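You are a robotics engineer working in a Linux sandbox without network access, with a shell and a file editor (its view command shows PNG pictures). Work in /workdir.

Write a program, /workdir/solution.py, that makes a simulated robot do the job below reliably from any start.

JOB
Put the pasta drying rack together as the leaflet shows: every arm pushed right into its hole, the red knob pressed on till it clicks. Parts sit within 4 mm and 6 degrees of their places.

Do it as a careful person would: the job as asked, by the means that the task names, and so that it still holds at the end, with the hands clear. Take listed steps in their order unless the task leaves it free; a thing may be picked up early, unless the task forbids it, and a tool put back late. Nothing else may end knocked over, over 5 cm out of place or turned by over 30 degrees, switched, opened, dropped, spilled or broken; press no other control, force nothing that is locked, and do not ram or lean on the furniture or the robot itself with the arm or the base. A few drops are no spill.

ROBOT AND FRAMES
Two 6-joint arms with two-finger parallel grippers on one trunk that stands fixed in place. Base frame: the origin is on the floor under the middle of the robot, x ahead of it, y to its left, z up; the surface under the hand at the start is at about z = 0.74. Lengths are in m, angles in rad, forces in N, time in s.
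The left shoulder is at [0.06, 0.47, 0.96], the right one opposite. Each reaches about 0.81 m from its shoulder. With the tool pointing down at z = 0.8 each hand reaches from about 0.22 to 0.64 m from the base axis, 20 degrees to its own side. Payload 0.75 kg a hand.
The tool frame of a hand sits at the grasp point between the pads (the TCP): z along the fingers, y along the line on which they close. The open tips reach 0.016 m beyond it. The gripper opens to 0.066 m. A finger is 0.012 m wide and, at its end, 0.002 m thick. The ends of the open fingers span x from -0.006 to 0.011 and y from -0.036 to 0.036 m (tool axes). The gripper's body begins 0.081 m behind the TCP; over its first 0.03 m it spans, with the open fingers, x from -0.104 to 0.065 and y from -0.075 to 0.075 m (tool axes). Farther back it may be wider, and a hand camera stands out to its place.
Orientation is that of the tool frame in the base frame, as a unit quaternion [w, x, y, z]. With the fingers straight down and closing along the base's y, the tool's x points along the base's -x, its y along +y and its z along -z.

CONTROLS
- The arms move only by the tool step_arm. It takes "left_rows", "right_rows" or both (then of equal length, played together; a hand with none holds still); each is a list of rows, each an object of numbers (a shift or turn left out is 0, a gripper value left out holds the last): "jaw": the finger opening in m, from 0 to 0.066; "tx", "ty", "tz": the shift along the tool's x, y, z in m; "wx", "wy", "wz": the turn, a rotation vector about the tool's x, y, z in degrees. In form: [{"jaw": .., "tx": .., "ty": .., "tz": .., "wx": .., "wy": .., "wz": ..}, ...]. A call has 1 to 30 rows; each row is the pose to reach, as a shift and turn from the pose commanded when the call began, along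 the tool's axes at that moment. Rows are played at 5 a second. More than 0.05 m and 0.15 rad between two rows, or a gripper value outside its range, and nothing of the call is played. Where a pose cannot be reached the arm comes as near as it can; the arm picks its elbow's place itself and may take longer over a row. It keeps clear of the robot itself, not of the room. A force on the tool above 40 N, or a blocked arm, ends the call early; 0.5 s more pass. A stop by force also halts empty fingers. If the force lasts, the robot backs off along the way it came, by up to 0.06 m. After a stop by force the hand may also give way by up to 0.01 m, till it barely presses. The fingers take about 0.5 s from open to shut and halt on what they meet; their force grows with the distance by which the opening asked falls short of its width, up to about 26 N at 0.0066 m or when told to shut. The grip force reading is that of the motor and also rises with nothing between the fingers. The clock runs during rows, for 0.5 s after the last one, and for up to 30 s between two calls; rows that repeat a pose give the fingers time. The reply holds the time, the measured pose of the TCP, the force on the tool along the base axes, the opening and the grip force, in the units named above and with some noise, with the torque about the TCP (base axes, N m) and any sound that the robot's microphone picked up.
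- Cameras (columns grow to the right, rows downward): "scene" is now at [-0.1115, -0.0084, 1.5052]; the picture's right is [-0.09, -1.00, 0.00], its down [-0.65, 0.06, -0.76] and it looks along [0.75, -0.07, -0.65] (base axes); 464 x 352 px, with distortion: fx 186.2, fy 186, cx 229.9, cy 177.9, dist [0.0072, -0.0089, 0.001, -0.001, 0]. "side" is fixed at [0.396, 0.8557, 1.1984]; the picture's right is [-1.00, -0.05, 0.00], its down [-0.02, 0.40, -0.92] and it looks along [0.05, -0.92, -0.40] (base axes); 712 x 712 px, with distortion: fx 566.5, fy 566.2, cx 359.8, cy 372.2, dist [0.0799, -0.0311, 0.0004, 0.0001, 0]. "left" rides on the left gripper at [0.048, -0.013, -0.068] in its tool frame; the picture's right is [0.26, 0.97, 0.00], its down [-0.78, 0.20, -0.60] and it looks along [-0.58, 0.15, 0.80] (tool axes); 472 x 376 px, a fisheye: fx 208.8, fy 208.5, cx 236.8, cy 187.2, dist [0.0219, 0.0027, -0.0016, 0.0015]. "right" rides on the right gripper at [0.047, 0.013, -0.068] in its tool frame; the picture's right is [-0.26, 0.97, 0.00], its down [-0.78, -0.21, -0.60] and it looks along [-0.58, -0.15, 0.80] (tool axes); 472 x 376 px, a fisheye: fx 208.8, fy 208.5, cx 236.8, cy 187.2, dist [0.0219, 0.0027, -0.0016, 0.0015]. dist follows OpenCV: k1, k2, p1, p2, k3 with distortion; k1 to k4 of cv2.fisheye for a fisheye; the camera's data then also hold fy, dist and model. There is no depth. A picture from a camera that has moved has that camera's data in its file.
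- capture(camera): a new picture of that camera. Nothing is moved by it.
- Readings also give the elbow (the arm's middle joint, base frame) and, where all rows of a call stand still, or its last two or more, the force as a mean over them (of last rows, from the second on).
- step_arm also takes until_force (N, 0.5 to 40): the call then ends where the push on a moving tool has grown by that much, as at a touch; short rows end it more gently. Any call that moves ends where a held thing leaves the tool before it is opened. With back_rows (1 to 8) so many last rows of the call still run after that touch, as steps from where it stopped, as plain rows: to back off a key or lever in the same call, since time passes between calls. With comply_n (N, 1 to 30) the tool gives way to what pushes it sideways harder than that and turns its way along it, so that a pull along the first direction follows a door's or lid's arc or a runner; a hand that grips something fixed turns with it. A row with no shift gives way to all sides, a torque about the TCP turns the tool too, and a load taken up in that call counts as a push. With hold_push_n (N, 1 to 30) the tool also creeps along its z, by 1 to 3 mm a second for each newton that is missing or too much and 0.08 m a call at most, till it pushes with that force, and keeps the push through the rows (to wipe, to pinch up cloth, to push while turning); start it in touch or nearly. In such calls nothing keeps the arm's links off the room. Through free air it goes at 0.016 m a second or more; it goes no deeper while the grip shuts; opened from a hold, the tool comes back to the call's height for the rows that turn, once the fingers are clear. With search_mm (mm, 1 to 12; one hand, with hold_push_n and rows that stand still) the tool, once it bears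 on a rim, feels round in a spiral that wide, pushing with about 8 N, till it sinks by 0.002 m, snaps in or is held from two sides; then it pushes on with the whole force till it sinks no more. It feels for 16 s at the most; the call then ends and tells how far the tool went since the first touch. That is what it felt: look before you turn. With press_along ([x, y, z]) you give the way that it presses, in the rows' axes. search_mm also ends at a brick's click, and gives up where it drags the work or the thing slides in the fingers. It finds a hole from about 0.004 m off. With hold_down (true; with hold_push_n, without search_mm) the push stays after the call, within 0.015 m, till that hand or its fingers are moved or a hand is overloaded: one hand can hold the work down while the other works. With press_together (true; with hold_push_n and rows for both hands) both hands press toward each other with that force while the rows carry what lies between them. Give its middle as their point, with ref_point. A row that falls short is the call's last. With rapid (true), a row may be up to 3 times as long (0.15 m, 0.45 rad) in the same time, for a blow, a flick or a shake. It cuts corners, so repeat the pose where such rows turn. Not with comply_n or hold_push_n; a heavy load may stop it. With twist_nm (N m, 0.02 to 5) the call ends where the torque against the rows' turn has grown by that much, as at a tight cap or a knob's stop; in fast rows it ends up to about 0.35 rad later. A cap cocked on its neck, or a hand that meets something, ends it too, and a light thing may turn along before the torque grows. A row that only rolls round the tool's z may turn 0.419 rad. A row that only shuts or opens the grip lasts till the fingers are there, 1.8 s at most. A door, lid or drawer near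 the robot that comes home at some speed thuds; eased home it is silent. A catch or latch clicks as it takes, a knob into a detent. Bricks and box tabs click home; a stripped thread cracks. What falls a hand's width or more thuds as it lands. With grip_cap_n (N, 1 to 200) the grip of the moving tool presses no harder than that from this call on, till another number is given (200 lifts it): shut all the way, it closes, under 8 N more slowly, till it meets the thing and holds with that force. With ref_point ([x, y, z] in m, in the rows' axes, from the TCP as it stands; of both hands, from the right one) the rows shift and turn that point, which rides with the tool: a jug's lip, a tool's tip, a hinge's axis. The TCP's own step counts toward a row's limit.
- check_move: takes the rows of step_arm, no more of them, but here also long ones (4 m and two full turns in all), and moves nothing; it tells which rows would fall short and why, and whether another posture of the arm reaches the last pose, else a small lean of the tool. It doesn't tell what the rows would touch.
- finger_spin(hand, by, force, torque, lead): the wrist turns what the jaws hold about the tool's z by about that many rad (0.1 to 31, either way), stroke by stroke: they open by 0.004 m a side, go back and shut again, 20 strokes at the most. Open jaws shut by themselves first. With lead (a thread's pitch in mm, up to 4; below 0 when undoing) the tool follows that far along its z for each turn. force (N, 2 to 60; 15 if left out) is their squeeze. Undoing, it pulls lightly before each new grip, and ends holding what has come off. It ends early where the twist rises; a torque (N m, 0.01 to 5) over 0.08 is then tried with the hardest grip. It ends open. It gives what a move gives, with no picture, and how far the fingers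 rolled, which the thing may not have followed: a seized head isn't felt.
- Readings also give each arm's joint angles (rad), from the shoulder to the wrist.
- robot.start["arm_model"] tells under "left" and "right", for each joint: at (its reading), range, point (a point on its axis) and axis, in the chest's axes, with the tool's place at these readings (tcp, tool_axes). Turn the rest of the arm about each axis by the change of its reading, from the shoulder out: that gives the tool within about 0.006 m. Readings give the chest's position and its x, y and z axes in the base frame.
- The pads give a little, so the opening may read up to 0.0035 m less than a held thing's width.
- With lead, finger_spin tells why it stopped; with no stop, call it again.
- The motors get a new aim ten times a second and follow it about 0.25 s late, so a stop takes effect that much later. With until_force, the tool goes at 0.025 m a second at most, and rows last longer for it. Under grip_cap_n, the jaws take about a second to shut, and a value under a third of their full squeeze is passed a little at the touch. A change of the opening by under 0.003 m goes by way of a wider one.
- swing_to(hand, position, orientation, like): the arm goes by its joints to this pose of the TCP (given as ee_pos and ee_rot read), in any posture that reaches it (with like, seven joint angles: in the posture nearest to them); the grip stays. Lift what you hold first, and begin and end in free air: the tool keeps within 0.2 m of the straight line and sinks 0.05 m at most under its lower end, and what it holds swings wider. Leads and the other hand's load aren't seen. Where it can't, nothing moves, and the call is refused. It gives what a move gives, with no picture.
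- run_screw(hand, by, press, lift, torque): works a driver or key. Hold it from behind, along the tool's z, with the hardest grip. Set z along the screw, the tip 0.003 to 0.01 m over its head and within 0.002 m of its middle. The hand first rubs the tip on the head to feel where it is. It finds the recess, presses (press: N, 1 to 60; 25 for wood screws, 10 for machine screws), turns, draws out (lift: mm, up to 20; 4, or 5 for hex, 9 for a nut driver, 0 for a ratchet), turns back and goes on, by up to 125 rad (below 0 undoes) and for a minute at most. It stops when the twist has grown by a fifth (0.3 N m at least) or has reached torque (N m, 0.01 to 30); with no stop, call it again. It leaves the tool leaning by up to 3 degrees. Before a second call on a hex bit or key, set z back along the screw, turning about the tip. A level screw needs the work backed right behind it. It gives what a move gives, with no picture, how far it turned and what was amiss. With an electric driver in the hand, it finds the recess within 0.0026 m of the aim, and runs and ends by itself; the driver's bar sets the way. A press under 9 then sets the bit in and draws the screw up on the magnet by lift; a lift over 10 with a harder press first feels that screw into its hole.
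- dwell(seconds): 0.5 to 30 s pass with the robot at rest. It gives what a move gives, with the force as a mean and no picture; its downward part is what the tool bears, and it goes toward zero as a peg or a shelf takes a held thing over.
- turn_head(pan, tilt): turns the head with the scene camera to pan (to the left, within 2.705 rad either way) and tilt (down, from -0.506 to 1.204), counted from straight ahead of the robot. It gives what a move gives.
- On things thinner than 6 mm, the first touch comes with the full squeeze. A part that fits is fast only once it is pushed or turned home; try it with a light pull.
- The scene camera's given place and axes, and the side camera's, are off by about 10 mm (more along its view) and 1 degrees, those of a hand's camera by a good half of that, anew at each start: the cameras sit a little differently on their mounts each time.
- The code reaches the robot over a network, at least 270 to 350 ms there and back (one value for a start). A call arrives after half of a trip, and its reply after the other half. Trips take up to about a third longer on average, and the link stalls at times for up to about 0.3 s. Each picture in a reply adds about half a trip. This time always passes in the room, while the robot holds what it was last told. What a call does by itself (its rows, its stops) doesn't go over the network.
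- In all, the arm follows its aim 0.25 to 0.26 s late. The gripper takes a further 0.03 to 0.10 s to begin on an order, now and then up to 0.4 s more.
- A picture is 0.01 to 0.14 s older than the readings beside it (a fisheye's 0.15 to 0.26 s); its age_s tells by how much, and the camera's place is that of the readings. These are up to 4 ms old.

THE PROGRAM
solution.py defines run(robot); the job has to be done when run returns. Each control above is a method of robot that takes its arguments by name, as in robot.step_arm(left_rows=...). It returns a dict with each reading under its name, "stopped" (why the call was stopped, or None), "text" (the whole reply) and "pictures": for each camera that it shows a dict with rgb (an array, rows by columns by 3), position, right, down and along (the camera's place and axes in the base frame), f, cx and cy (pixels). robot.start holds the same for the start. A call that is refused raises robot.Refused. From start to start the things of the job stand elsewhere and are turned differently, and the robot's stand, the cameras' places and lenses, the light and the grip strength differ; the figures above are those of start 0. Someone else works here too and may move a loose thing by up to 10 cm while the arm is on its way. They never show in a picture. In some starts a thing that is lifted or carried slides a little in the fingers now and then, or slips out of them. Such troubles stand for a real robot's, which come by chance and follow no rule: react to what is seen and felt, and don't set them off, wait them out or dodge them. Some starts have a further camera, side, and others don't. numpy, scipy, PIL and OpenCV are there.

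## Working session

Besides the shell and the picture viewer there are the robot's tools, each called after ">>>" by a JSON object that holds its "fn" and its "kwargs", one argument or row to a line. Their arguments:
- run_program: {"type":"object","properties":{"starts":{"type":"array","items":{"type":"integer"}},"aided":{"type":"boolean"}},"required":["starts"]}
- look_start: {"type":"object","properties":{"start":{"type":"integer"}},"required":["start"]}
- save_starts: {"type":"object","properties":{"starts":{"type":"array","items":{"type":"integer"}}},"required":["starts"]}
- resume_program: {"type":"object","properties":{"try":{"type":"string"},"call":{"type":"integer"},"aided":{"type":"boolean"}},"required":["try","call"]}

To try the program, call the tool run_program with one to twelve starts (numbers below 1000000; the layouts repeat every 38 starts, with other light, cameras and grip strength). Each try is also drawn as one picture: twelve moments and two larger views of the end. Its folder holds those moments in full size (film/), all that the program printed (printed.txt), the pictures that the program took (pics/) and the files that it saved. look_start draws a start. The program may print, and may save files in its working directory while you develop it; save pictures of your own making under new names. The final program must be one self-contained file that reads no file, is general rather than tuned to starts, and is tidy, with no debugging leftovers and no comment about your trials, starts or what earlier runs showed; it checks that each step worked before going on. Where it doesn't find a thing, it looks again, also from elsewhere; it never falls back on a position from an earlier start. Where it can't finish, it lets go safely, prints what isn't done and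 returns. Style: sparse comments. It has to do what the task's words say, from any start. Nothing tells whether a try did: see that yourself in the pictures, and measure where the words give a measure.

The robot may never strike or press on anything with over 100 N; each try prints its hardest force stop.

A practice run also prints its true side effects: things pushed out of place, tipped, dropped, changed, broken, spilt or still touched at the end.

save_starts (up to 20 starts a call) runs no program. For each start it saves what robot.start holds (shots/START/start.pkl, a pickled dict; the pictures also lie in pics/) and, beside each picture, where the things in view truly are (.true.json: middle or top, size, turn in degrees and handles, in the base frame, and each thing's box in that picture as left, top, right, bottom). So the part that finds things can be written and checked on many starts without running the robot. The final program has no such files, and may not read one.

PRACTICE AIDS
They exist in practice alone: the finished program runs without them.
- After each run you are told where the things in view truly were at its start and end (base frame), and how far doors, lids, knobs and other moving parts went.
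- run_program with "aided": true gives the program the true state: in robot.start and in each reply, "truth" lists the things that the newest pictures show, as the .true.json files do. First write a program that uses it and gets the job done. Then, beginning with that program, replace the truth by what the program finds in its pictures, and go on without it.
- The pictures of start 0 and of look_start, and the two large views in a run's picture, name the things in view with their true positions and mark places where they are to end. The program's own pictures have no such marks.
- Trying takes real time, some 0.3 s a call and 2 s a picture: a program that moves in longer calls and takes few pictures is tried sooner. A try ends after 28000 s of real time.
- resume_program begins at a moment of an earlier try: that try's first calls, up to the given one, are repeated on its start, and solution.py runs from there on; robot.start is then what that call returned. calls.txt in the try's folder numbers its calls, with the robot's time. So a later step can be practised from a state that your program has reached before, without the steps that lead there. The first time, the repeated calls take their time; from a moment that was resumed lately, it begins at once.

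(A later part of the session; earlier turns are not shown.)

View /workdir/tmp/a.png

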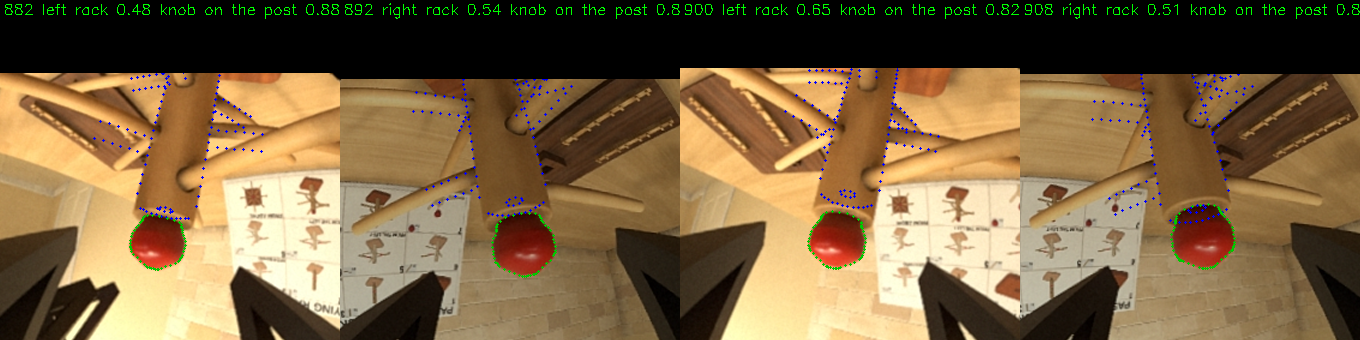

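```bash
cd /workdir && wc -l src/*.py && cat src/g_job.py
```

```text
   98 src/a_geo.py
  221 src/b_vis.py
  152 src/c_shapes.py
  123 src/c_tones.py
  156 src/d_arm.py
  264 src/e_rig.py
  245 src/f_joint.py
  667 src/g_job.py
   14 src/z_run.py
 1940 total
# ---------------------------------------------------------------- the job

TRIES = 8
HOME = np.array([0.465, 0])
SEAT, CROWN = frame(-Z * TENON_LENGTH), frame(Z * (POST_LENGTH - PEG_LENGTH - PEG_END))
FACING = {"left": 105 * DEG, "right": -105 * DEG}
FROM_ABOVE = [aim(*angles) for angles in lattice(range(0, 360, 15), (47, 58, 72, 88), (-25, 0, 25, 155, 180, 205)) * DEG]


@dataclass
class Spot:
    """Where a part seems to be."""
    name: str
    pose: np.ndarray


def grasps(part, pose):
    """Ways to take the part, as cost, the part's pose, and the tool's pose in the part's frame."""
    standing = pose[2, 2] > 0.9
    if part is KNOB and not standing:
        for R in FROM_ABOVE:
            G, slope = frame(R=pose[:3, :3].T @ R), abs(R[2, 1])
            cost = 2 * abs(G[2, 1]) + 3 * slope + 2 * max(G[2, 2] - 0.3, 0) + 10 * (abs(G[2, 1]) > 0.55)
            yield cost, pose, G @ frame(-PAD - Z * (0.005 + 0.02 * slope))
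        return
    if part is DOWEL:
        heights, angles, back = (0.015, 0.005, 0.025), (45, 55, 65), 0.003
    elif part is STRAY:
        heights, angles, back = (0, 0.012, -0.012, 0.024, -0.024), (75, 65, 85, 55), 0.003
    elif standing:
        heights, angles, back = (0.2 if part is POST else 0.001,), (145, 135, 125, 155, 115, 105, 95), 0.003 if part is POST else 0.005
    else:
        heights, angles, back = (0.15, 0.18, 0.12), (125, 115, 135, 105, 95, 145, 85, 75), 0.003
    ends, roll = ((np.eye(4),), 0) if part in (POST, KNOB) else ((np.eye(4), DOWN), np.pi)
    for end, height, (rank, angle) in itertools.product(ends, heights, enumerate(angles)):
        T = pose @ end
        for way in np.arange(24) * 15 * DEG if standing else [heading(-T[2])]:
            G = frame(Z * height) @ turn(Z * way) @ turn(Y * angle * DEG) @ turn(Z * roll)
            yield 0.1 * rank + 25 * abs(height - heights[0]), T, G @ frame(-PAD - Z * back)


def entry(part, H, G):
    return [H @ frame(Z * d) @ inv(part.tip) @ G for d in (-0.055 if part is POST else -0.035, 0, part.depth + 0.012)]


def vantage(target, azimuth, elevation, distance):
    """The tool's pose that shows target just clear of the fingertips."""
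    R = aim(azimuth, elevation + 19 * DEG)
    return frame(target - distance * aim(azimuth, elevation)[:, 2], R) @ frame([-0.048, 0, 0.068])


class Job(Rig):
    def __init__(self, robot):
        super().__init__(robot)
        self.skew, self.foot, self.rack, self.count = np.zeros(3), None, None, 0
        self.scene, self.old_streaks, self.pan, self.crowned = None, 0, None, False
        self.spots, self.vacated, self.tried, self.tries = {}, [], [], 0

    def holder(self):
        return next((arm for arm in self.arms if arm.part), None)

    def park(self, *arms):
        for arm in sorted(arms or self.arms, key=lambda arm: -arm.pose[2, 3]):
            T = frame(np.array([0.33, -0.44, 1.13]) * arm.flip, aim(0, 55 * DEG))
            if norm(gap(arm.pose, T)[:3]) > 0.03:
                arm.travel(arm.inverse(T)[0][0, 0])

    def prepare(self):
        for arm in self.arms:
            arm.rise()
        self.park()
        for arm in self.arms:
            arm.grip(OPEN)
            if self.tries:
                arm.slide(arm.pose @ turn(X * 0.12 * (self.tries - TRIES / 2 - 0.5)))
            if arm.mount is None and not arm.calibrate():
                raise Trouble(f"the {arm.side} camera doesn't show its fingers")

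    # -------------------------------------------------------- looking

    def register(self):
        """Measures the errors of the joints' readings and of the head camera by looking at the foot from many sides."""
        self.skew, sights = np.zeros(3), []
        self.survey()
        posts = [spot.pose[1, 3] for spot in self.spots[POST][:1]]
        for arm in self.arms[::-1] if posts and posts[0] > self.foot[1, 3] else self.arms:
            for azimuth, elevation, distance in ((0, 55, 0.36), (-45, 50, 0.3), (0, 30, 0.3), (45, 45, 0.3), (20, 70, 0.28)):
                centre = self.foot[:3, 3]
                with suppress(Trouble):
                    self.watch(arm, centre, heading(centre - arm.shoulder) + azimuth * DEG, elevation * DEG, distance)
                    sights.append((arm, arm.q, inv(arm.forward(arm.q)) @ self.see_foot(arm, True)[1]))
            self.park()
        if min(sum(sight[0] is arm for sight in sights) for arm in self.arms) < 2:
            raise Unseen("the foot wasn't seen often enough")

        def misfit(x):
            foot = frame([x[12], x[13], 0]) @ self.foot @ turn(Z * x[14])
            errors = dict(zip(self.arms, (x[:6], x[6:12])))
            gaps = [gap(foot, arm.forward(q + errors[arm]) @ T) / np.repeat([0.002, 0.012], 3) for arm, q, T in sights]
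            return np.concatenate(gaps + [x[:12] / np.tile([0.03, 0.012, 0.015, 0.05, 0.035, 0.035], 2)])

        fit = least_squares(misfit, np.zeros(15), loss="soft_l1", x_scale=0.01)
        if np.abs(fit.fun).max() > 6:
            raise Trouble("the looks at the foot don't agree")
        for arm, error in zip(self.arms, (fit.x[:6], fit.x[6:12])):
            arm.error = arm.error + error
        self.skew += np.r_[fit.x[12:14], 0]

    def overview(self, pan=0):
        if pan != self.pan:
            self.call("turn_head", pan=pan, tilt=0.85)
            self.pan = pan
        view = View(self.picture("scene"))
        view.pose = frame(self.skew) @ view.pose
        return Overview(view)

    def other_views(self):
        yield from (self.overview(pan) for pan in (0.5, -0.5))
        for arm, x in itertools.product(self.arms, (0.4, 0.65)):
            target = np.array([x, -0.2, TABLE]) * arm.flip
            with suppress(Trouble):
                self.watch(arm, target, heading(target - arm.shoulder), 60 * DEG, 0.38)
                scene = Overview(arm.look())
                self.park()
                yield scene

    def seek(self, name):
        """Places of a thing that haven't failed twice, looking from elsewhere if the head shows none."""
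        for scene in itertools.chain([self.scene], self.other_views()):
            found = [T for T in scene.find(name, self.known()) if self.failures(T) < 2]
            if found:
                return found
        self.tried.clear()
        raise Unseen(f"no {name} was found")

    def survey(self):
        """Finds where everything is, roughly, from the head camera."""
        self.park()
        self.scene = self.overview()
        self.slabs = [(T, (0.155, 0.095)) for T in self.scene.boards]
        self.bodies = {f"rails {k}": placed(T, RAILS) for k, T in enumerate(self.scene.boards)}
        if self.rack is not None:
            self.note_rack(self.rack)
        for part, used in ((POST, self.rack is not None), (DOWEL, self.count == len(HOLES)), (KNOB, self.crowned)):
            held = part is not DOWEL and any(arm.part is part for arm in self.arms)
            self.note_spots(part, [] if used or held else self.scene.find(part.name, NOTHING))
        if self.missing():
            self.scene.old_streaks = self.old_streaks
        else:
            self.old_streaks = cv2.dilate(self.scene.streaks, np.ones((3, 3)))
        self.note_spots(STRAY, self.scene.strays(self.known()) if self.missing() else [])
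        self.foot = self.seek("foot")[0]
        self.slabs.insert(0, (self.foot, (FOOT_HALF, FOOT_HALF)))
        if self.rack is not None and norm(self.foot[:2, 3] - self.rack[:2, 3]) > 0.02:
            self.note_rack(frame(np.r_[self.foot[:2, 3], self.rack[2, 3]], self.rack[:3, :3]))

    def note_spots(self, part, poses):
        self.spots[part] = [Spot(f"{part.name} {k}", T) for k, T in enumerate(poses)]
        wide = part.balls + [0, 0, 0, 0.008 * (part is KNOB)]
        self.bodies.update({spot.name: placed(spot.pose, wide) for spot in self.spots[part][:8 if part is DOWEL else 1]})

    def known(self):
        return np.vstack([NOTHING] + [balls + [0, 0, 0, 0.01 * (name == "rack")]
                                      for name, balls in self.bodies.items() if not name.startswith("stray")])

    def missing(self):
        """Whether an arm is neither in the rack, nor in a rest, nor in a hand."""
        return self.rack is not None and self.count + len(self.spots[DOWEL]) + bool(self.holder()) < len(HOLES)

    def promising(self, part):
        return any(self.failures(spot.pose) < 2 for spot in self.spots[part])

    def candidates(self, part):
        if not self.promising(part):
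            self.note_spots(part, self.seek(part.name))
        return self.spots[part]

    def failures(self, T):
        return sum(norm(T[:3, 3] - p) < 0.025 for p in self.tried)

    def correct(self, shift, near, radius):
        """Moves the things round near by the error that a closer look has shown."""
        for name, balls in self.bodies.items():
            if name != "rack" and norm(balls[:, :3].mean(0) - near) < radius:
                self.bodies[name] = balls + np.r_[shift, 0]
        self.slabs = [(frame(shift * (norm(T[:3, 3] - near) < radius)) @ T, half) for T, half in self.slabs]

    def note_rack(self, T):
        self.rack = T
        arms = [placed(H, rod(Z * 0.005, -Z * 0.117, 0.007)) for H in HOLES[:self.count]]
        knob = [placed(CROWN, KNOB.balls)] * self.crowned
        self.bodies["rack"] = placed(T, np.vstack([POST.balls] + arms + knob))

    def rack_shape(self, eye):
        return rack_shape(eye, self.count)

    def see_rack(self, arm, yaw=0.06):
        view = arm.look()
        T = view.search(self.rack_shape, self.rack, view.doubt(self.rack, 0.01, yaw)).pose
        fit = locate(view, self.rack_shape, *view.whirl(self.rack_shape, T), "rack")
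        self.note_rack(view.upright(fit.pose, FOOT_TOP - TENON_LENGTH))
        return fit.pose

    def see_site(self, arm):
        seen = self.see_rack(arm)
        return self.rack, seen

    def recognise(self, view, part, T):
        if part is POST:
            lying = T[2, 2] < 0.9
            T = locate(view, plain_post_shape, T, view.doubt(T, 0.02) + spread(0, [0.08, 0.08, 0], Z * 0.12) * lying, "post", True).pose
            ends = [view.whirl(post_shape, T @ end) for end in (np.eye(4), frame(Z * (POST_LENGTH + TENON_LENGTH)) @ DOWN)[:1 + lying]]
            return locate(view, post_shape, *max(ends, key=lambda end: view.refine(post_shape, *end).score), "post").pose
        if part is KNOB:
            ball = view.search(knob_shape, T, view.doubt(T, 0.012, 0.05) + spread(0.003, 0)).pose
            return respun(locate(view, knob_shape, *view.tumble(knob_shape, ball), "knob").pose, T)
        cov = view.doubt(T, 0.012, 0.05) + spread([0.008, 0.008, 0.015], [0.08, 0.08, 0]) * (part is STRAY)
        return respun(locate(view, part.loose_shape, T, cov, part.name, True).pose, T)

    def watch(self, arm, target, azimuth, elevation, distance, keep_off=NOTHING):
        """Takes the camera as near to the wanted view of target as it can get with room to spare."""
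        tilts = [e for e in np.arange(-30, 41, 10) * DEG if e >= 0 or elevation + e > 28 * DEG]
        changes = lattice(np.arange(-60, 61, 10) * DEG, tilts, distance * np.array([0, 0.14, 0.28]))
        poses = [[vantage(target, azimuth + a, elevation + e, distance + d)] for a, e, d in changes]
        q, ease = (np.concatenate(x) for x in zip(arm.ease(poses, 0), arm.ease(poses, 1)))
        q, cost = q[ease > 0.04, 0], (np.tile(np.abs(changes) @ [1, 1.2, 8], 2) - ease)[ease > 0.04]
        self.bodies["other hand"] = keep_off
        try:
            room = self.room(arm, q, OPEN, ignore=("other arm",)) if len(q) else np.zeros(0)
            if not (room > 0.012).any():
                raise Trouble(f"the {arm.side} hand has nowhere to look from")
            cost += 60 * (0.03 - room).clip(0) + 100 * (room <= 0.012) + 0.04 * np.abs(q - arm.q).sum(1)
        finally:
            del self.bodies["other hand"]
        if arm.elbow_room(q[cost.argmin()]) < 0.04:
            self.park(self.other(arm))
        arm.travel(q[cost.argmin()], OPEN)

    # -------------------------------------------------------- taking and leaving

    def entries(self, arm, part, G, holes):
        """For each way into a hole: its cost, and the postures along it."""
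        q, ease = arm.ease([entry(part, H, G) for _, H in holes])
        # Gripped steeply, a dowel shows its own hand too little of the post at the low holes.
        blind = (part is DOWEL and holes[0][1][2, 3] < 0.89) * 4 * max(0.68 - G[2, 2], 0)
        return np.array([c for c, _ in holes]) + blind - 3 * ease + 0.15 * np.abs(q[:, 1, 3]) + 100 * (ease < 0.04) + 100 * awkward(part, G), q

    def plan(self, arm, part, spot, holes):
        """The best grasp that the arm can reach and also bring to a hole: cost, part's pose, grasp, posture before it."""
        options = list(grasps(part, spot.pose))
        q, ease = arm.ease([[T @ G @ frame(-Z * 0.04), T @ G, frame(Z * 0.05) @ T @ G] for _, T, G in options])
        best = (100, None, None, None)
        for k in np.flatnonzero(ease > 0.04):
            cost, T, G = options[k]
            cost += 0.15 * abs(q[k, 1, 3]) - 3 * ease[k]
            if holes:
                # A knob that can't be taken properly is taken anyhow, to be laid down better.
                cost += min(self.entries(arm, part, G, holes)[0].min(), 5 if part is KNOB else 200)
            if cost < best[0]:
                room = self.room(arm, q[k], part.jaw, ignore=(spot.name, "other arm")).min()
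                cost += 60 * max(0.004 - room, 0) + 100 * (room < -0.012)
                best = min(best, (cost, T, G, q[k, 0]), key=lambda option: option[0])
        return best

    def close_on(self, arm, part, shape, T, G):
        """Homes in on the part from a little way off, and grips it."""
        for far in (True, False):
            view = arm.look()
            pose = locate(view, shape, T, view.doubt(T, 0.002), part.name, far).pose
            T = pose if part is POST else respun(pose, T)
            if far:
                arm.slide(T @ G @ frame(-Z * (0.022 if part is STRAY else 0.015)))
        if part is STRAY:
            arm.touch(T @ G)
        else:
            arm.slide(T @ G)
            arm.settle(T @ G, 0.0015, 3)
        held = inv(arm.pose) @ T
        arm.clasp(part.width, part is not POST)
        if not -0.006 < arm.width - part.width < 0.003:
            self.let_go(arm, part)
            raise Trouble(f"the fingers missed the {part.name}")
        return frame(-Y * apply(held, G[:3, 3] * Z)[1]) @ held

    def fetch(self, arm, part, spot, holes):
        self.tried.append(spot.pose[:3, 3])
        cost, T, G, q = self.plan(arm, part, spot, holes)
        above = [arm.trace([T @ G @ frame(-Z * 0.07), frame(Z * up) @ T @ G @ frame(-Z * back)], q)
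                 for up, back in ((0.05, 0.1), (0.02, 0.1), (0.02, 0.07))]
< truncated lines 301-389 >
... = options[k][1]
            if seen is not None and norm(gap(H, before)[:3]) < 0.015 and norm(gap(H, before)[3:]) < 0.3:
                break
            before, hand = H, arm.forward(q[k, 0])
            target = apply(H, -Z * 0.025) + Z * 0.02 if part is DOWEL else H[:3, 3]
            self.watch(watcher, target, heading(hand[:3, 2]) + side * arm.flip[1] * -1, elevation, distance,
                       np.vstack(arm.body(q[k], arm.width, arm.load)))
            site, seen = see(watcher)
        arm.travel(q[k, 0])
        return watcher, site, seen, inv(site) @ H

    def see_foot(self, arm, learn=False):
        view = arm.look()
        fit = locate(view, foot_shape, self.foot, view.doubt(self.foot, 0.02, 0.07), "foot", True)
        foot = view.upright(fit.pose, FOOT_TOP)
        if learn:
            shift = foot[:3, 3] - self.foot[:3, 3]
            self.skew = self.skew + shift
            self.correct(shift, foot[:3, 3], np.inf)
        self.foot = foot
        return foot, fit.pose

    def work_place(self):
        """The place for the foot that suits both arms best, with a clear way to it and room to turn."""
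        start = self.foot[:3, 3]
        places = lattice(np.arange(0.38, 0.6, 0.01), np.arange(-0.14, 0.15, 0.01), [FOOT_TOP])
        ways = start + (places - start)[:, None] * np.linspace(0.3, 1, 8)[:, None]
        room = {k: norm((np.abs(apply(inv(T), ways)[..., :2]) - half).clip(0), axis=2) for k, (T, half) in enumerate(self.slabs[1:])}
        room.update({name: norm(ways[..., None, :2] - balls[:, :2], axis=3).min(2) - 0.02
                     for name, balls in self.bodies.items() if name != "rack"})
        cost = norm((places[:, :2] - HOME) * [1.5, 1], axis=1)
        cost += 10 * (0.126 - np.min([*room.values(), np.ones(ways.shape[:2])], 0)).clip(0).max(1)
        lasting = [r[:, -1] for name, r in room.items() if not str(name).startswith("post")]
        return places[np.argmin(cost + 0.5 * (0.17 - np.min([*lasting, np.ones(len(places))], 0)).clip(0))]

    def astray(self):
        return (self.work_place() - self.rack[:3, 3]) * [1, 1, 0]

    def draw_foot(self):
        """Slides the foot, by the fingertips in its socket, to where both hands can work at it."""
        self.survey()
        shift = self.work_place() - self.foot[:3, 3]
        if norm(shift) < 0.04:
            return
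        choices = []
        for arm, pitch, swerve in itertools.product(self.arms, (75, 65, 55), (0, -25, 25, -50, 50)):
            R = aim(heading(self.foot[:3, 3] - arm.shoulder) + swerve * DEG, pitch * DEG)
            T = frame(self.foot[:3, 3] - Z * 0.009, R) @ frame([-PAD[0], 0, -0.016])
            q, ease = arm.ease([[frame(s) @ T for s in (Z * 0.06, Z * 0, shift / 2, shift, shift + Z * 0.04)]])
            room = spacing(arm.body(q[0], 0), self.known()).min()
            cost = 0.01 * (abs(swerve) - pitch) - 2 * ease[0] + 40 * max(0.04 - room, 0)
            choices.append((cost + 100 * (ease[0] < 0.04 or room < 0.015), arm, T))
        cost, arm, T = min(choices, key=lambda choice: choice[0])
        if cost > 50:
            return
        G = inv(self.foot) @ T
        arm.travel(arm.inverse(frame(Z * 0.06) @ T)[0][0, 0], OPEN)
        T = self.see_foot(arm)[1] @ G
        arm.grip(0)
        arm.slide(frame(Z * 0.02) @ T)
        arm.settle(frame(Z * 0.018) @ T, 0.002)
        arm.slide(T, step=0.005, free=False)
        arm.slide(frame(shift + unit(shift) * 0.008) @ T, step=0.005, free=False)
        arm.slide(frame(-unit(shift) * 0.003) @ arm.pose, frame(Z * 0.05) @ arm.pose, free=False)
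        arm.grip(OPEN)

    def sockets(self):
        """The four ways the post fits the foot; those that face the first hole to a hand cost least."""
        return [(0.4 * min(abs(wrap(heading((self.foot @ Q)[:, 0]) - way)) for way in FACING.values()), self.foot @ Q @ DOWN)
                for Q in QUARTERS]

    def set_post(self):
        self.survey()
        arm = self.holder() or self.fetch_any(POST, self.sockets())
        watcher, site, seen, hole = self.bring(arm, self.sockets, self.see_foot, 100 * DEG, 35 * DEG, 0.165)
        joint = Joint(arm, watcher, foot_shape, site, seen, hole)
        if not joint.drive(joint.enter()):
            joint.back_off(0.03)
            raise Trouble("the post wouldn't go right in")
        self.let_go(arm, POST)
        self.bodies["post"] = placed(site @ hole @ DOWN @ SEAT, POST.balls)
        seat = joint.last @ hole @ DOWN @ SEAT
        x = gap(seat, locate(watcher.look(), self.rack_shape, seat, spread(0.005, 0.04), "post", True).pose)
        if abs(x[2]) > 0.004 or norm(x[:2]) > 0.007:
            raise Trouble("the post isn't down in the foot")
        self.note_rack(site @ hole @ DOWN @ SEAT)

    def turn_rack(self, angle):
        """Turns the rack by the top of its post, by as much of the angle as one stroke allows, walking it toward its place."""
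        options, tracks = [], []
        for share, (rank, pitch), way in itertools.product((1, 0.7, 0.5, 0.3), enumerate((50, 40, 60)), np.arange(24) * 15 * DEG):
            G = turn(Z * way) @ frame([-0.004, 0, 0.231 if self.count > 6 else 0.224], aim(0, pitch * DEG)) @ frame(-PAD)
            stroke = angle * share + np.sign(angle) * 5 * DEG
            track = [self.rack @ turn(Z * a) @ G for a in np.linspace(0, stroke, 9)]
            tracks.append([frame(Z * 0.02) @ track[0] @ frame(-Z * 0.06)] + track + [track[-1] @ frame(-Z * 0.05)])
            options.append((2 * (1 - share) + 0.1 * rank, G, stroke))
        choices = []
        for arm in (arm for arm in self.arms if not arm.part):
            q, ease = arm.ease(tracks)
            choices += [(options[k][0] - 2 * ease[k] + 0.1 * np.abs(q[k, :, 3]).max(), arm, q[k, 0], *options[k][1:])
                        for k in np.flatnonzero(ease > 0.1)]
        if not choices:
            raise Trouble("the rack is out of reach")
        _, arm, q, G, stroke = min(choices, key=lambda choice: choice[0])
        arm.travel(q, OPEN)
        T = self.see_rack(arm)
        arm.slide(T @ G @ frame(-Z * 0.035))
        self.close_on(arm, POST, self.rack_shape, T, G)
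        start, centre, astray = arm.pose, (arm.pose @ inv(G))[:3, 3], self.astray()
        shift = unit(astray) * min(norm(astray), 0.012 * abs(stroke))

        def pose(t, rise):
            return frame(centre + shift * t + Z * rise) @ turn(Z * stroke * t) @ frame(-centre) @ start

        # Rising as it turns, the tenon takes weight off the foot; else the post would slip between the pads.
        rise, eased = 0.002 + min(0.008 * abs(stroke), 0.01), 1 - 3 * DEG / abs(stroke)
        try:
            arm.slide(*[pose(t, 0.002 + (rise - 0.002) * t) for t in np.linspace(0, 1, 25)],
                      *[pose(eased, rise * t) for t in (1, 0.5, 0, 0)], free=False)
        finally:
            made = rotvec(arm.pose @ inv(start))[2]
            self.note_rack(frame(shift * made / stroke) @ self.rack @ turn(Z * np.sign(made) * max(abs(made) - 3 * DEG, 0)))
            self.let_go(arm, POST)
        self.see_rack(arm, 0.12)

    def needed_turn(self, arm, i):
        """How far to turn the rack so that the arm can work at hole i."""
        G = inv(arm.held) if arm.part else next(grasps(DOWEL, frame(R=aim(0, 0))))[2]
        off = wrap(FACING[arm.side] - heading(-(self.rack @ HOLES[i])[:, 2]))
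        angles = np.r_[0, off + np.arange(-40, 41, 5) * DEG]
        ease = arm.ease([entry(DOWEL, self.rack @ turn(Z * a) @ HOLES[i], G) for a in angles])[1]
        if abs(off) < 28 * DEG and ease[0] > 0.1:
            return 0
        near = np.minimum(np.minimum(ease[1:-2], ease[2:-1]), ease[3:])
        angle = angles[2:-1][np.argmax(near - 0.25 * np.abs(angles[2:-1] - off))]
        return angle if abs(angle) > 8 * DEG else 0

    def face(self, arm, i):
        for k in range(10):
            angle = self.needed_turn(arm, i)
            if not angle and (arm.part or k > 4 or norm(self.astray() * [1.5, 1, 0]) < 0.06):
                return
            self.turn_rack(angle or np.pi / 2)
            self.park()
        raise Trouble("the rack wouldn't turn")

    def fetch_dowel(self, i):
        options, spots = [], self.candidates(DOWEL)
        for arm in self.arms:
            angle = self.needed_turn(arm, i)
            holes = [(0, self.rack @ turn(Z * angle) @ HOLES[i])]
            for spot in spots:
                options.append((self.plan(arm, DOWEL, spot, holes)[0] + abs(angle) + 3 * self.failures(spot.pose), arm, spot))
        cost, arm, spot = min(options, key=lambda option: option[0])
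        if cost > 50:
            self.tried += [spot.pose[:3, 3] for spot in spots]
            raise Trouble("no loose arm is within reach")
        self.face(arm, i)
        self.fetch(arm, DOWEL, spot, [(0, self.rack @ HOLES[i])])
        return arm

    def insert_dowel(self, i):
        arm = self.holder() or self.fetch_dowel(i)
        if awkward(arm.part, inv(arm.held)):
            raise Stuck("the arm sits badly in the fingers")
        if self.entries(arm, DOWEL, inv(arm.held), [(0, self.rack @ HOLES[i])])[0][0] > 50 or self.tries > 1:
            self.face(arm, i)
        watcher, site, seen, hole = self.bring(arm, lambda: [(0, self.rack @ HOLES[i])], self.see_site, 80 * DEG, 8 * DEG, 0.15)
        joint = Joint(arm, watcher, partial(rack_shape, count=i), site, seen, hole)
        joint.stroke(joint.enter())
        self.count = i + 1
        self.note_rack(self.rack)
        self.let_go(arm, DOWEL)

    def gauge(self, arm, i):
        """How deep arm i sits in its hole, and its pose."""
        view = arm.look()
        H = locate(view, self.rack_shape, self.rack, view.doubt(self.rack, 0.008, 0.06), "rack", True).pose @ HOLES[i]
        cov = spread([0.0015, 0.0015, 0.008], [0.05, 0.02, 0.01], Z * 0.06)
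        T = locate(view, DOWEL.sunk_shape, H @ frame(Z * (0.022 - DOWEL_HALF)), cov, f"arm {i + 1}", True).pose
        return apply(inv(H) @ T, Z * DOWEL_HALF)[2], respun(T, H)

    def seat_dowel(self, i):
        """Measures arm i from where it can be gripped, and strokes it on while it stands proud."""
        T, options = self.rack @ HOLES[i] @ frame(Z * (HOLE_DEPTH - DOWEL_HALF)), []
        for arm, angle in itertools.product(self.arms, (45, 55, 65)):
            G = turn(Y * angle * DEG) @ turn(Z * np.pi) @ frame(-PAD)
            q, ease = arm.ease([[T @ G @ frame(-Z * (0.05 + 0.01 * (self.tries % 3))), T @ G, T @ frame(Z * 0.015) @ G]])
            options.append((norm(q[0, 0] - arm.q) + 0.05 * angle + 100 * (ease[0] < 0.02), arm, G, q[0, 0]))
        cost, arm, G, q = min(options, key=lambda option: option[0])
        if cost > 50:
            raise Trouble(f"arm {i + 1} is out of reach")
        arm.travel(q, DOWEL.jaw)
        for aside in (0, 0.001, -0.001):
            depth, T = self.gauge(arm, i)
            if depth > 0.0271 - 0.0003 * min(self.tries, 5):
                return
            T = T @ frame(Y * aside)
            arm.slide(T @ G @ frame(-Z * 0.015))
            arm.settle(T @ G)
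            arm.grip(DOWEL.width + 0.007)
            arm.grip(0, 1)
            with suppress(Trouble):
                arm.nudge(*np.outer(np.linspace(0.002, HOLE_DEPTH + 0.014 - depth, 9), T[:3, 2]))
            self.let_go(arm, DOWEL)
        raise Trouble(f"arm {i + 1} wouldn't go right in")

    def set_dowel(self, i):
        self.survey()
        if self.missing() and not self.holder() and (self.promising(STRAY) or not self.promising(DOWEL) and self.tries % 2):
            self.put_back(self.fetch_any(STRAY, []))
            self.survey()
        if self.count == i or len(self.spots[DOWEL]) > 7 - i:
            self.count = i
            self.insert_dowel(i)
        self.seat_dowel(i)

    def crowns(self):
        return [(0, self.rack @ frame(Z * POST_LENGTH) @ turn(Z * a) @ DOWN) for a in np.arange(24) * 15 * DEG]

    def press_knob(self):
        arm = self.holder() or self.fetch_any(KNOB, self.crowns())
        watcher, site, seen, hole = self.bring(arm, self.crowns, self.see_site, 105 * DEG, 15 * DEG, 0.145)
        joint = Joint(arm, watcher, self.rack_shape, site, seen, hole)
        joint.enter()
        if not joint.press():
            raise Trouble("the knob didn't click")
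        self.crowned = True
        self.note_rack(self.rack)
        self.let_go(arm, KNOB)
        return watcher

    def set_knob(self):
        self.survey()
        if self.crowned:
            watcher = self.arms[self.tries % 2]
            top = apply(self.rack, Z * POST_LENGTH)
            self.watch(watcher, top, heading(top - watcher.shoulder), 20 * DEG, 0.16)
        else:
            watcher = self.press_knob()
        view = watcher.look()
        crown = locate(view, self.rack_shape, self.rack, view.doubt(self.rack, 0.01, 0.06), "rack", True).pose @ CROWN
        knob = locate(view, KNOB.sunk_shape, crown, spread([0.001, 0.001, 0.004], 0.03), "knob on the post", True).pose
        if gap(crown, knob)[2] > 0.005:
            raise Trouble("the knob stands proud")

    # -------------------------------------------------------- carrying on after trouble

    def withdraw(self, arm):
        """Takes a hand that is close to something a little way up or back, whichever gives more room."""
        poses = [frame(Z * up) @ arm.pose @ frame(-Z * back) for up, back in ((0, 0), (0.03, 0.03), (0, 0.04), (0.04, 0))]
        ways = [(T, arm.trace([T], arm.q)) for T in poses]
        rooms = [(min(self.room(arm, q, arm.width, arm.load)[0], 0.03), T) for T, q in ways if q is not None]
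        T = max(rooms, key=lambda option: option[0], default=(0, poses[0]))[1]
        if T is not poses[0]:
            arm.slide(T)

    def recover(self, trouble):
        for arm in self.arms:
            if arm.part and arm.width < arm.part.width - 0.007:
                arm.part = None
            with suppress(Trouble):
                if not arm.part:
                    arm.grip(max(arm.width, DOWEL.jaw))
                self.withdraw(arm)
        if self.holder() and (isinstance(trouble, Stuck) or self.tries == 3):
            with suppress(Trouble):
                self.put_back(self.holder())

    def attempt(self, step):
        for self.tries in range(TRIES):
            try:
                return step()
            except (Trouble, ValueError) as trouble:
                self.recover(trouble)
                if self.tries == TRIES - 1:
                    raise Trouble(trouble)

    def stand_clear(self):
        if self.holder():
            self.put_back(self.holder())
        self.park()

    def agenda(self):
        steps = {"readying the hands": self.prepare, "finding the foot": self.register,
                 "placing the foot": self.draw_foot, "fitting the post": self.set_post}
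        steps.update({f"fitting arm {i + 1}": partial(self.set_dowel, i) for i in range(len(HOLES))})
        return {**steps, "pressing on the knob": self.set_knob}
```

```bash
cd /workdir && cat src/f_joint.py src/z_run.py
```

```text
# ---------------------------------------------------------------- fitting one part into another

@dataclass(eq=False)
class Part:
    name: str
    shape: object
    loose_shape: object  # where it lies ready
    lead_shape: object  # what shows of it from the side while it is held
    sunk_shape: object  # and once it is in its hole
    balls: np.ndarray
    width: float
    jaw: float
    tip: np.ndarray  # the end that goes in first, with z pointing the way in
    depth: float
    slant: float  # how far askew it may enter
    slip: tuple  # how far it may shift and turn in the fingers, its axis being z and the jaws' line y


DOWN = turn(X * np.pi)
POST = Part("post", post_shape, post_shape, post_shape, partial(post_shape, tenon=False), rod(Z * 0.02, Z * 0.228, 0.021),
            2 * POST_R, OPEN, DOWN, TENON_LENGTH, 1.8 * DEG, ([0.008, 0.001, 0.016], [0.02, 0.12, 0.04]))
DOWEL = Part("arm", dowel_shape, partial(dowel_shape, bright=-1), held_dowel_shape, partial(dowel_shape, span=(-DOWEL_HALF, 0.043)),
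             rod(-Z * 0.069, Z * 0.069, 0.0065), 2 * DOWEL_R, 0.042, frame(Z * DOWEL_HALF), HOLE_DEPTH, 1.4 * DEG,
             ([0.002, 0.001, 0.01], [0.02, 0.05, 0.01]))
STRAY = replace(DOWEL, name="stray arm", loose_shape=dowel_shape, jaw=0.032)
KNOB = Part("knob", knob_shape, knob_shape, knob_shape, partial(knob_shape, peg=False), np.array([[0, 0, 0, 0.0185], [0, 0, -0.022, 0.007]]),
            0.035, OPEN, frame(Z * PEG_END) @ DOWN, PEG_LENGTH, 2.5 * DEG, ([0.005, 0.001, 0.005], [0.15, 0.15, 0.01]))
DITHER = np.array([[0, 0], [0, 0], [1, 0], [-1, 0], [0, 1], [0, -1]]) * 0.0015


def locate(view, shape, T, cov, what, wide=False, others=()):
    """Fits the shape within cov of T; where that leaves doubt, also near the other poses, each with its cov."""
    fit = view.search(shape, T, cov) if wide else view.follow(shape, T, cov)
    for other in others:
        if fit.share < 0.72:
            other = view.search(shape, *other)
            fit = other if other.score > fit.score + 3 and other.share > fit.share + 0.16 else fit
    if fit.share < 0.45 + 0.015 * fit.surprise:
        raise Unseen(f"the {what} wasn't seen where it should be")
    return fit


def in_fingers(T, shift, angle):
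    """Covariance of the pose T in the hand, in its own axes, for a part that shifts and turns between the pads."""
    A = adjoint(inv(T) @ frame(PAD, between(Z, T[:3, 2])))
    return A @ spread(shift, angle) @ A.T


def swung(held, angle):
    return frame(PAD) @ turn(Y * angle) @ frame(-PAD) @ held


def felt(arm, wide=True):
    """Looks how the held part sits in the fingers, where it may have slid or swung."""
    view = arm.look()
    guess, cov = view.tool @ arm.held, in_fingers(arm.held, *arm.part.slip)
    swings = [swung(arm.held, angle) for angle in (0, 0.5, -0.4, 1, 1.5, 2)]
    others = [(view.tool @ T, in_fingers(T, *arm.part.slip) + in_fingers(T, [0.006, 0, 0.006], Y * 0.25)) for T in swings]
    fit = locate(view, arm.part.shape, guess, cov if wide else cov / 3, "held " + arm.part.name, wide, others)
    arm.held = inv(view.tool) @ (fit.pose if arm.part is POST else respun(fit.pose, guess))
    return view, fit


def awkward(part, G):
    """Whether the hand, so placed on the part, would be in the way at the hole."""
    if part is KNOB:
        return G[2, 2] > -0.47 or G[2, 0] > -0.3 or abs(G[2, 1]) > 0.22
    return part is STRAY or part is DOWEL and not 0.31 < G[2, 2] < 0.88


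class Joint:
    """A held part on its way into a hole of the site, with the other hand looking on from the side."""

    def __init__(self, arm, watcher, shape, site, seen, hole):
        self.arm, self.watcher, self.part = arm, watcher, arm.part
        self.shape, self.seen, self.last, self.hole = shape, seen, seen, hole
        self.target, self.tip, self.snaps = site @ hole, arm.held @ arm.part.tip, arm.rig.snaps

    def offset(self):
        """The tip's pose in the hole's frame, by the arm's readings."""
        return inv(self.target) @ self.arm.pose @ self.tip

    def compare(self, view, site, part):
        """The tip's pose in the hole's frame as one picture shows it, and its covariance."""
        tip = part.pose @ self.part.tip
        offset = inv(site.pose @ self.hole) @ tip
        A, B, ray = adjoint(inv(tip) @ site.pose), adjoint(inv(self.part.tip)), np.r_[view.eye(tip), 0, 0, 0]
        cov = A @ inv(site.info) @ A.T + B @ inv(part.info) @ B.T + np.outer(ray, ray) * (0.003 * norm(ray) / self.part.width) ** 2
        return offset if self.part is POST else respun(offset, np.eye(4)), cov + spread(0.0003, 0.004)

    def covering(self, T):
        return [shell(placed(T, self.part.balls))] + list(finger_hulls(T @ inv(self.arm.held), self.arm.width))

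    def side_view(self):
        """The watcher's picture, the site in it, and where the readings put the part."""
        view = self.watcher.look()
        guess = self.seen @ self.hole @ self.offset() @ inv(self.part.tip)
        bare = view.without(self.covering(guess))
        site = locate(bare, self.shape, self.last, spread(0.003, 0.025), "hole", others=[(self.last, spread(0.012, 0.05))])
        self.last = site.pose
        return view, site, guess

    def own_view(self, view, part, offset, cov):
        guess, A = part.pose @ self.part.tip @ inv(offset) @ inv(self.hole), adjoint(self.hole)
        view, swing = view.without(self.covering(part.pose)[:1]), in_fingers(self.arm.held @ self.part.tip, 0, Y * 0.05)
        try:
            site = locate(view, self.shape, guess, A @ (cov + swing + spread(0.002, 0.02)) @ A.T, "hole")
        except Unseen:
            return []
        offset, cov = self.compare(view, site, part)
        return [(offset, cov + swing)]

    def check_spiral(self, view, T):
        """The holes repeat along their spiral; only the tenon tells whether the post's fit is on the right turn of it."""
        scores = {i: view.refine(post_shape, T @ SPIRAL[i], spread(0.002, 0.02)).score + 3 * (i == 0) for i in range(-3, 4)}
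        best = max(scores, key=scores.get)
        if best:
            self.arm.held, self.arm.origin = self.arm.held @ SPIRAL[best], self.arm.origin @ SPIRAL[best]
            raise Trouble("the post faces another way than it seemed to")

    def measure(self, wide=False):
        """Corrects the tip's place from both hands' pictures; tells whether all that should show it did."""
        arm, before = self.arm, self.arm.held
        own = felt(arm, wide) if wide or self.part is not POST else None
        if self.part is DOWEL and awkward(DOWEL, inv(arm.held)):
            raise Stuck("the arm has swung in the fingers")
        if wide or self.part is KNOB:
            self.tip = arm.held @ inv(before) @ self.tip
        view, site, guess = self.side_view()
        cov = spread(*((0.008, 0.04) if wide else (0.003, 0.025)), self.part.tip[:3, 3])
        cov += in_fingers(arm.held, 0, Y * (0.1 if wide else 0.02))
        view = view if wide else view.without(self.covering(guess)[1:])
        part = locate(view, self.part.lead_shape, guess, cov, self.part.name, wide)
        if wide and self.part is POST:
            self.check_spiral(view, part.pose)
        estimates = [self.compare(view, site, part)]
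        if self.part is not POST:
            estimates += self.own_view(*own, *estimates[0])
        self.seen, self.tip = site.pose, inv(arm.pose) @ self.target @ fuse(estimates)
        if self.part is DOWEL:
            # The hand's own camera can't tell how a dowel has swung between the pads.
            swing = rotvec(between(arm.held[:3, 2], arm.pose[:3, :3].T @ part.pose[:3, 2]))[1]
            arm.held = swung(arm.held, swing)
        return len(estimates) > 1 or self.part is POST

    def progress(self):
        """Where the tip is in the hole's frame, and how far the hole has given way."""
        view, site, T = self.side_view()
        if self.part is not DOWEL:
            cov = spread(0.003, 0.025, self.part.tip[:3, 3])
            T = locate(view.without(self.covering(T)[1:]), self.part.sunk_shape, T, cov, self.part.name).pose
        hole = site.pose @ self.hole
        return (inv(hole) @ T @ self.part.tip)[:3, 3], (inv(self.seen @ self.hole) @ hole)[2, 3]

    def stand_off(self, distance):
        """Brings the tip before the hole, coming from behind so that no joint has slack on the way in."""
        self.arm.slide(*[self.target @ frame(-Z * d) @ inv(self.tip) for d in (distance + 0.007, distance)])

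    def creep(self, aside, advance):
        x = self.offset()[:3, 3]
        self.arm.nudge(self.target[:3, :3] @ np.r_[0.8 * (aside - x[:2]) * (x[2] < -0.001), advance])

    def push(self, distance):
        n = int(abs(distance) / 0.004) + 1
        self.arm.nudge(*np.outer(np.arange(1, n + 1) / n, self.target[:3, 2] * distance))

    def back_off(self, distance):
        if self.offset()[2, 3] > -distance:
            self.push(-distance - self.offset()[2, 3])

    def align(self):
        for k in range(6):
            self.stand_off(0.013)
            sure = self.measure()
            x = gap(frame(-Z * 0.013), self.offset())
            if norm(x[:3]) < 0.005 and norm(x[3:]) < self.part.slant * (1 + k / 4) and (sure or k > 2):
                return
        raise Trouble(f"the {self.part.name} wouldn't line up")

    def try_hole(self, aside):
        self.align()
        for _ in range(7):
            x = self.offset()[:3, 3]
            if x[2] > -0.005 and norm(x[:2] - aside) < 0.0007:
                break
            self.creep(aside, np.clip(0.6 * (-0.003 - x[2]), -0.003, 0.004))
        for _ in range(3):
            self.creep(aside, min(0.004, self.part.depth - 0.003 - self.offset()[2, 3]))
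        tip = self.progress()[0]
        if 0.0025 < tip[2] <= 0.006:
            self.push(0.005)
            tip = self.progress()[0]
        return tip[2] if norm(tip[:2]) < 0.007 else 0

    def enter(self):
        """Gets the tip a little way into the hole, and tells how far."""
        try:
            self.measure(wide=True)
            for aside in DITHER:
                depth = self.try_hole(aside)
                if depth > 0.006:
                    return depth
                self.back_off(0.008)
            raise Trouble(f"the {self.part.name} wouldn't go in")
        except Trouble:
            self.back_off(0.03)
            raise

    def drive(self, depth):
        """Pushes the post on until it bottoms, and tells whether it is right in."""
        with suppress(Trouble):
            self.push(TENON_LENGTH - depth + 0.002)
            for _ in range(6):
                before, depth = depth, self.progress()[0][2]
                if depth > TENON_LENGTH - 0.002 or depth < before + 0.0005:
                    break
                self.push(0.004)
        return depth > TENON_LENGTH - 0.004

    def stroke(self, depth):
        """Sends a dowel home with fingers that slide along it: held fast, it would wedge in the loose post."""
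        self.arm.grip(0, 1)
        with suppress(Trouble):
            for _ in range(4):
                self.push(max(HOLE_DEPTH + 0.005 - depth, 0.006))
                (_, _, depth), give = self.progress()
                if depth > HOLE_DEPTH + 0.005 or give > 0.012 and depth > 0.015:
                    break

    def press(self):
        """Presses the knob on. It is fast if it clicks, or else if the post comes along at a light pull."""
        arm, rig = self.arm, self.arm.rig
        for force in (4, 8, 14, 22):
            if rig.snaps == self.snaps:
                rig.call("step_arm", **{arm.side + "_rows": [{}] * 10}, hold_push_n=force, press_along=(-arm.pose[2, :3]).tolist())
        arm.resync()
        if rig.snaps > self.snaps:
            return True
        self.push(-0.011)
        (_, _, depth), give = self.progress()
        fast = depth > PEG_LENGTH - 0.004 and give < -0.003
        self.push(0.001 - give if fast else -0.02)
        return fast


def run(robot):
    job = Job(robot)
    agenda = job.agenda()
    try:
        for name in list(agenda):
            job.attempt(agenda[name])
            del agenda[name]
        print("The rack is put together.")
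    except Trouble as trouble:
        print(f"Stopped because {trouble}. Not done: {', '.join(agenda)}.")
    try:
        job.attempt(job.stand_clear)
    except Trouble as trouble:
        print(f"The hands aren't clear because {trouble}.")
```

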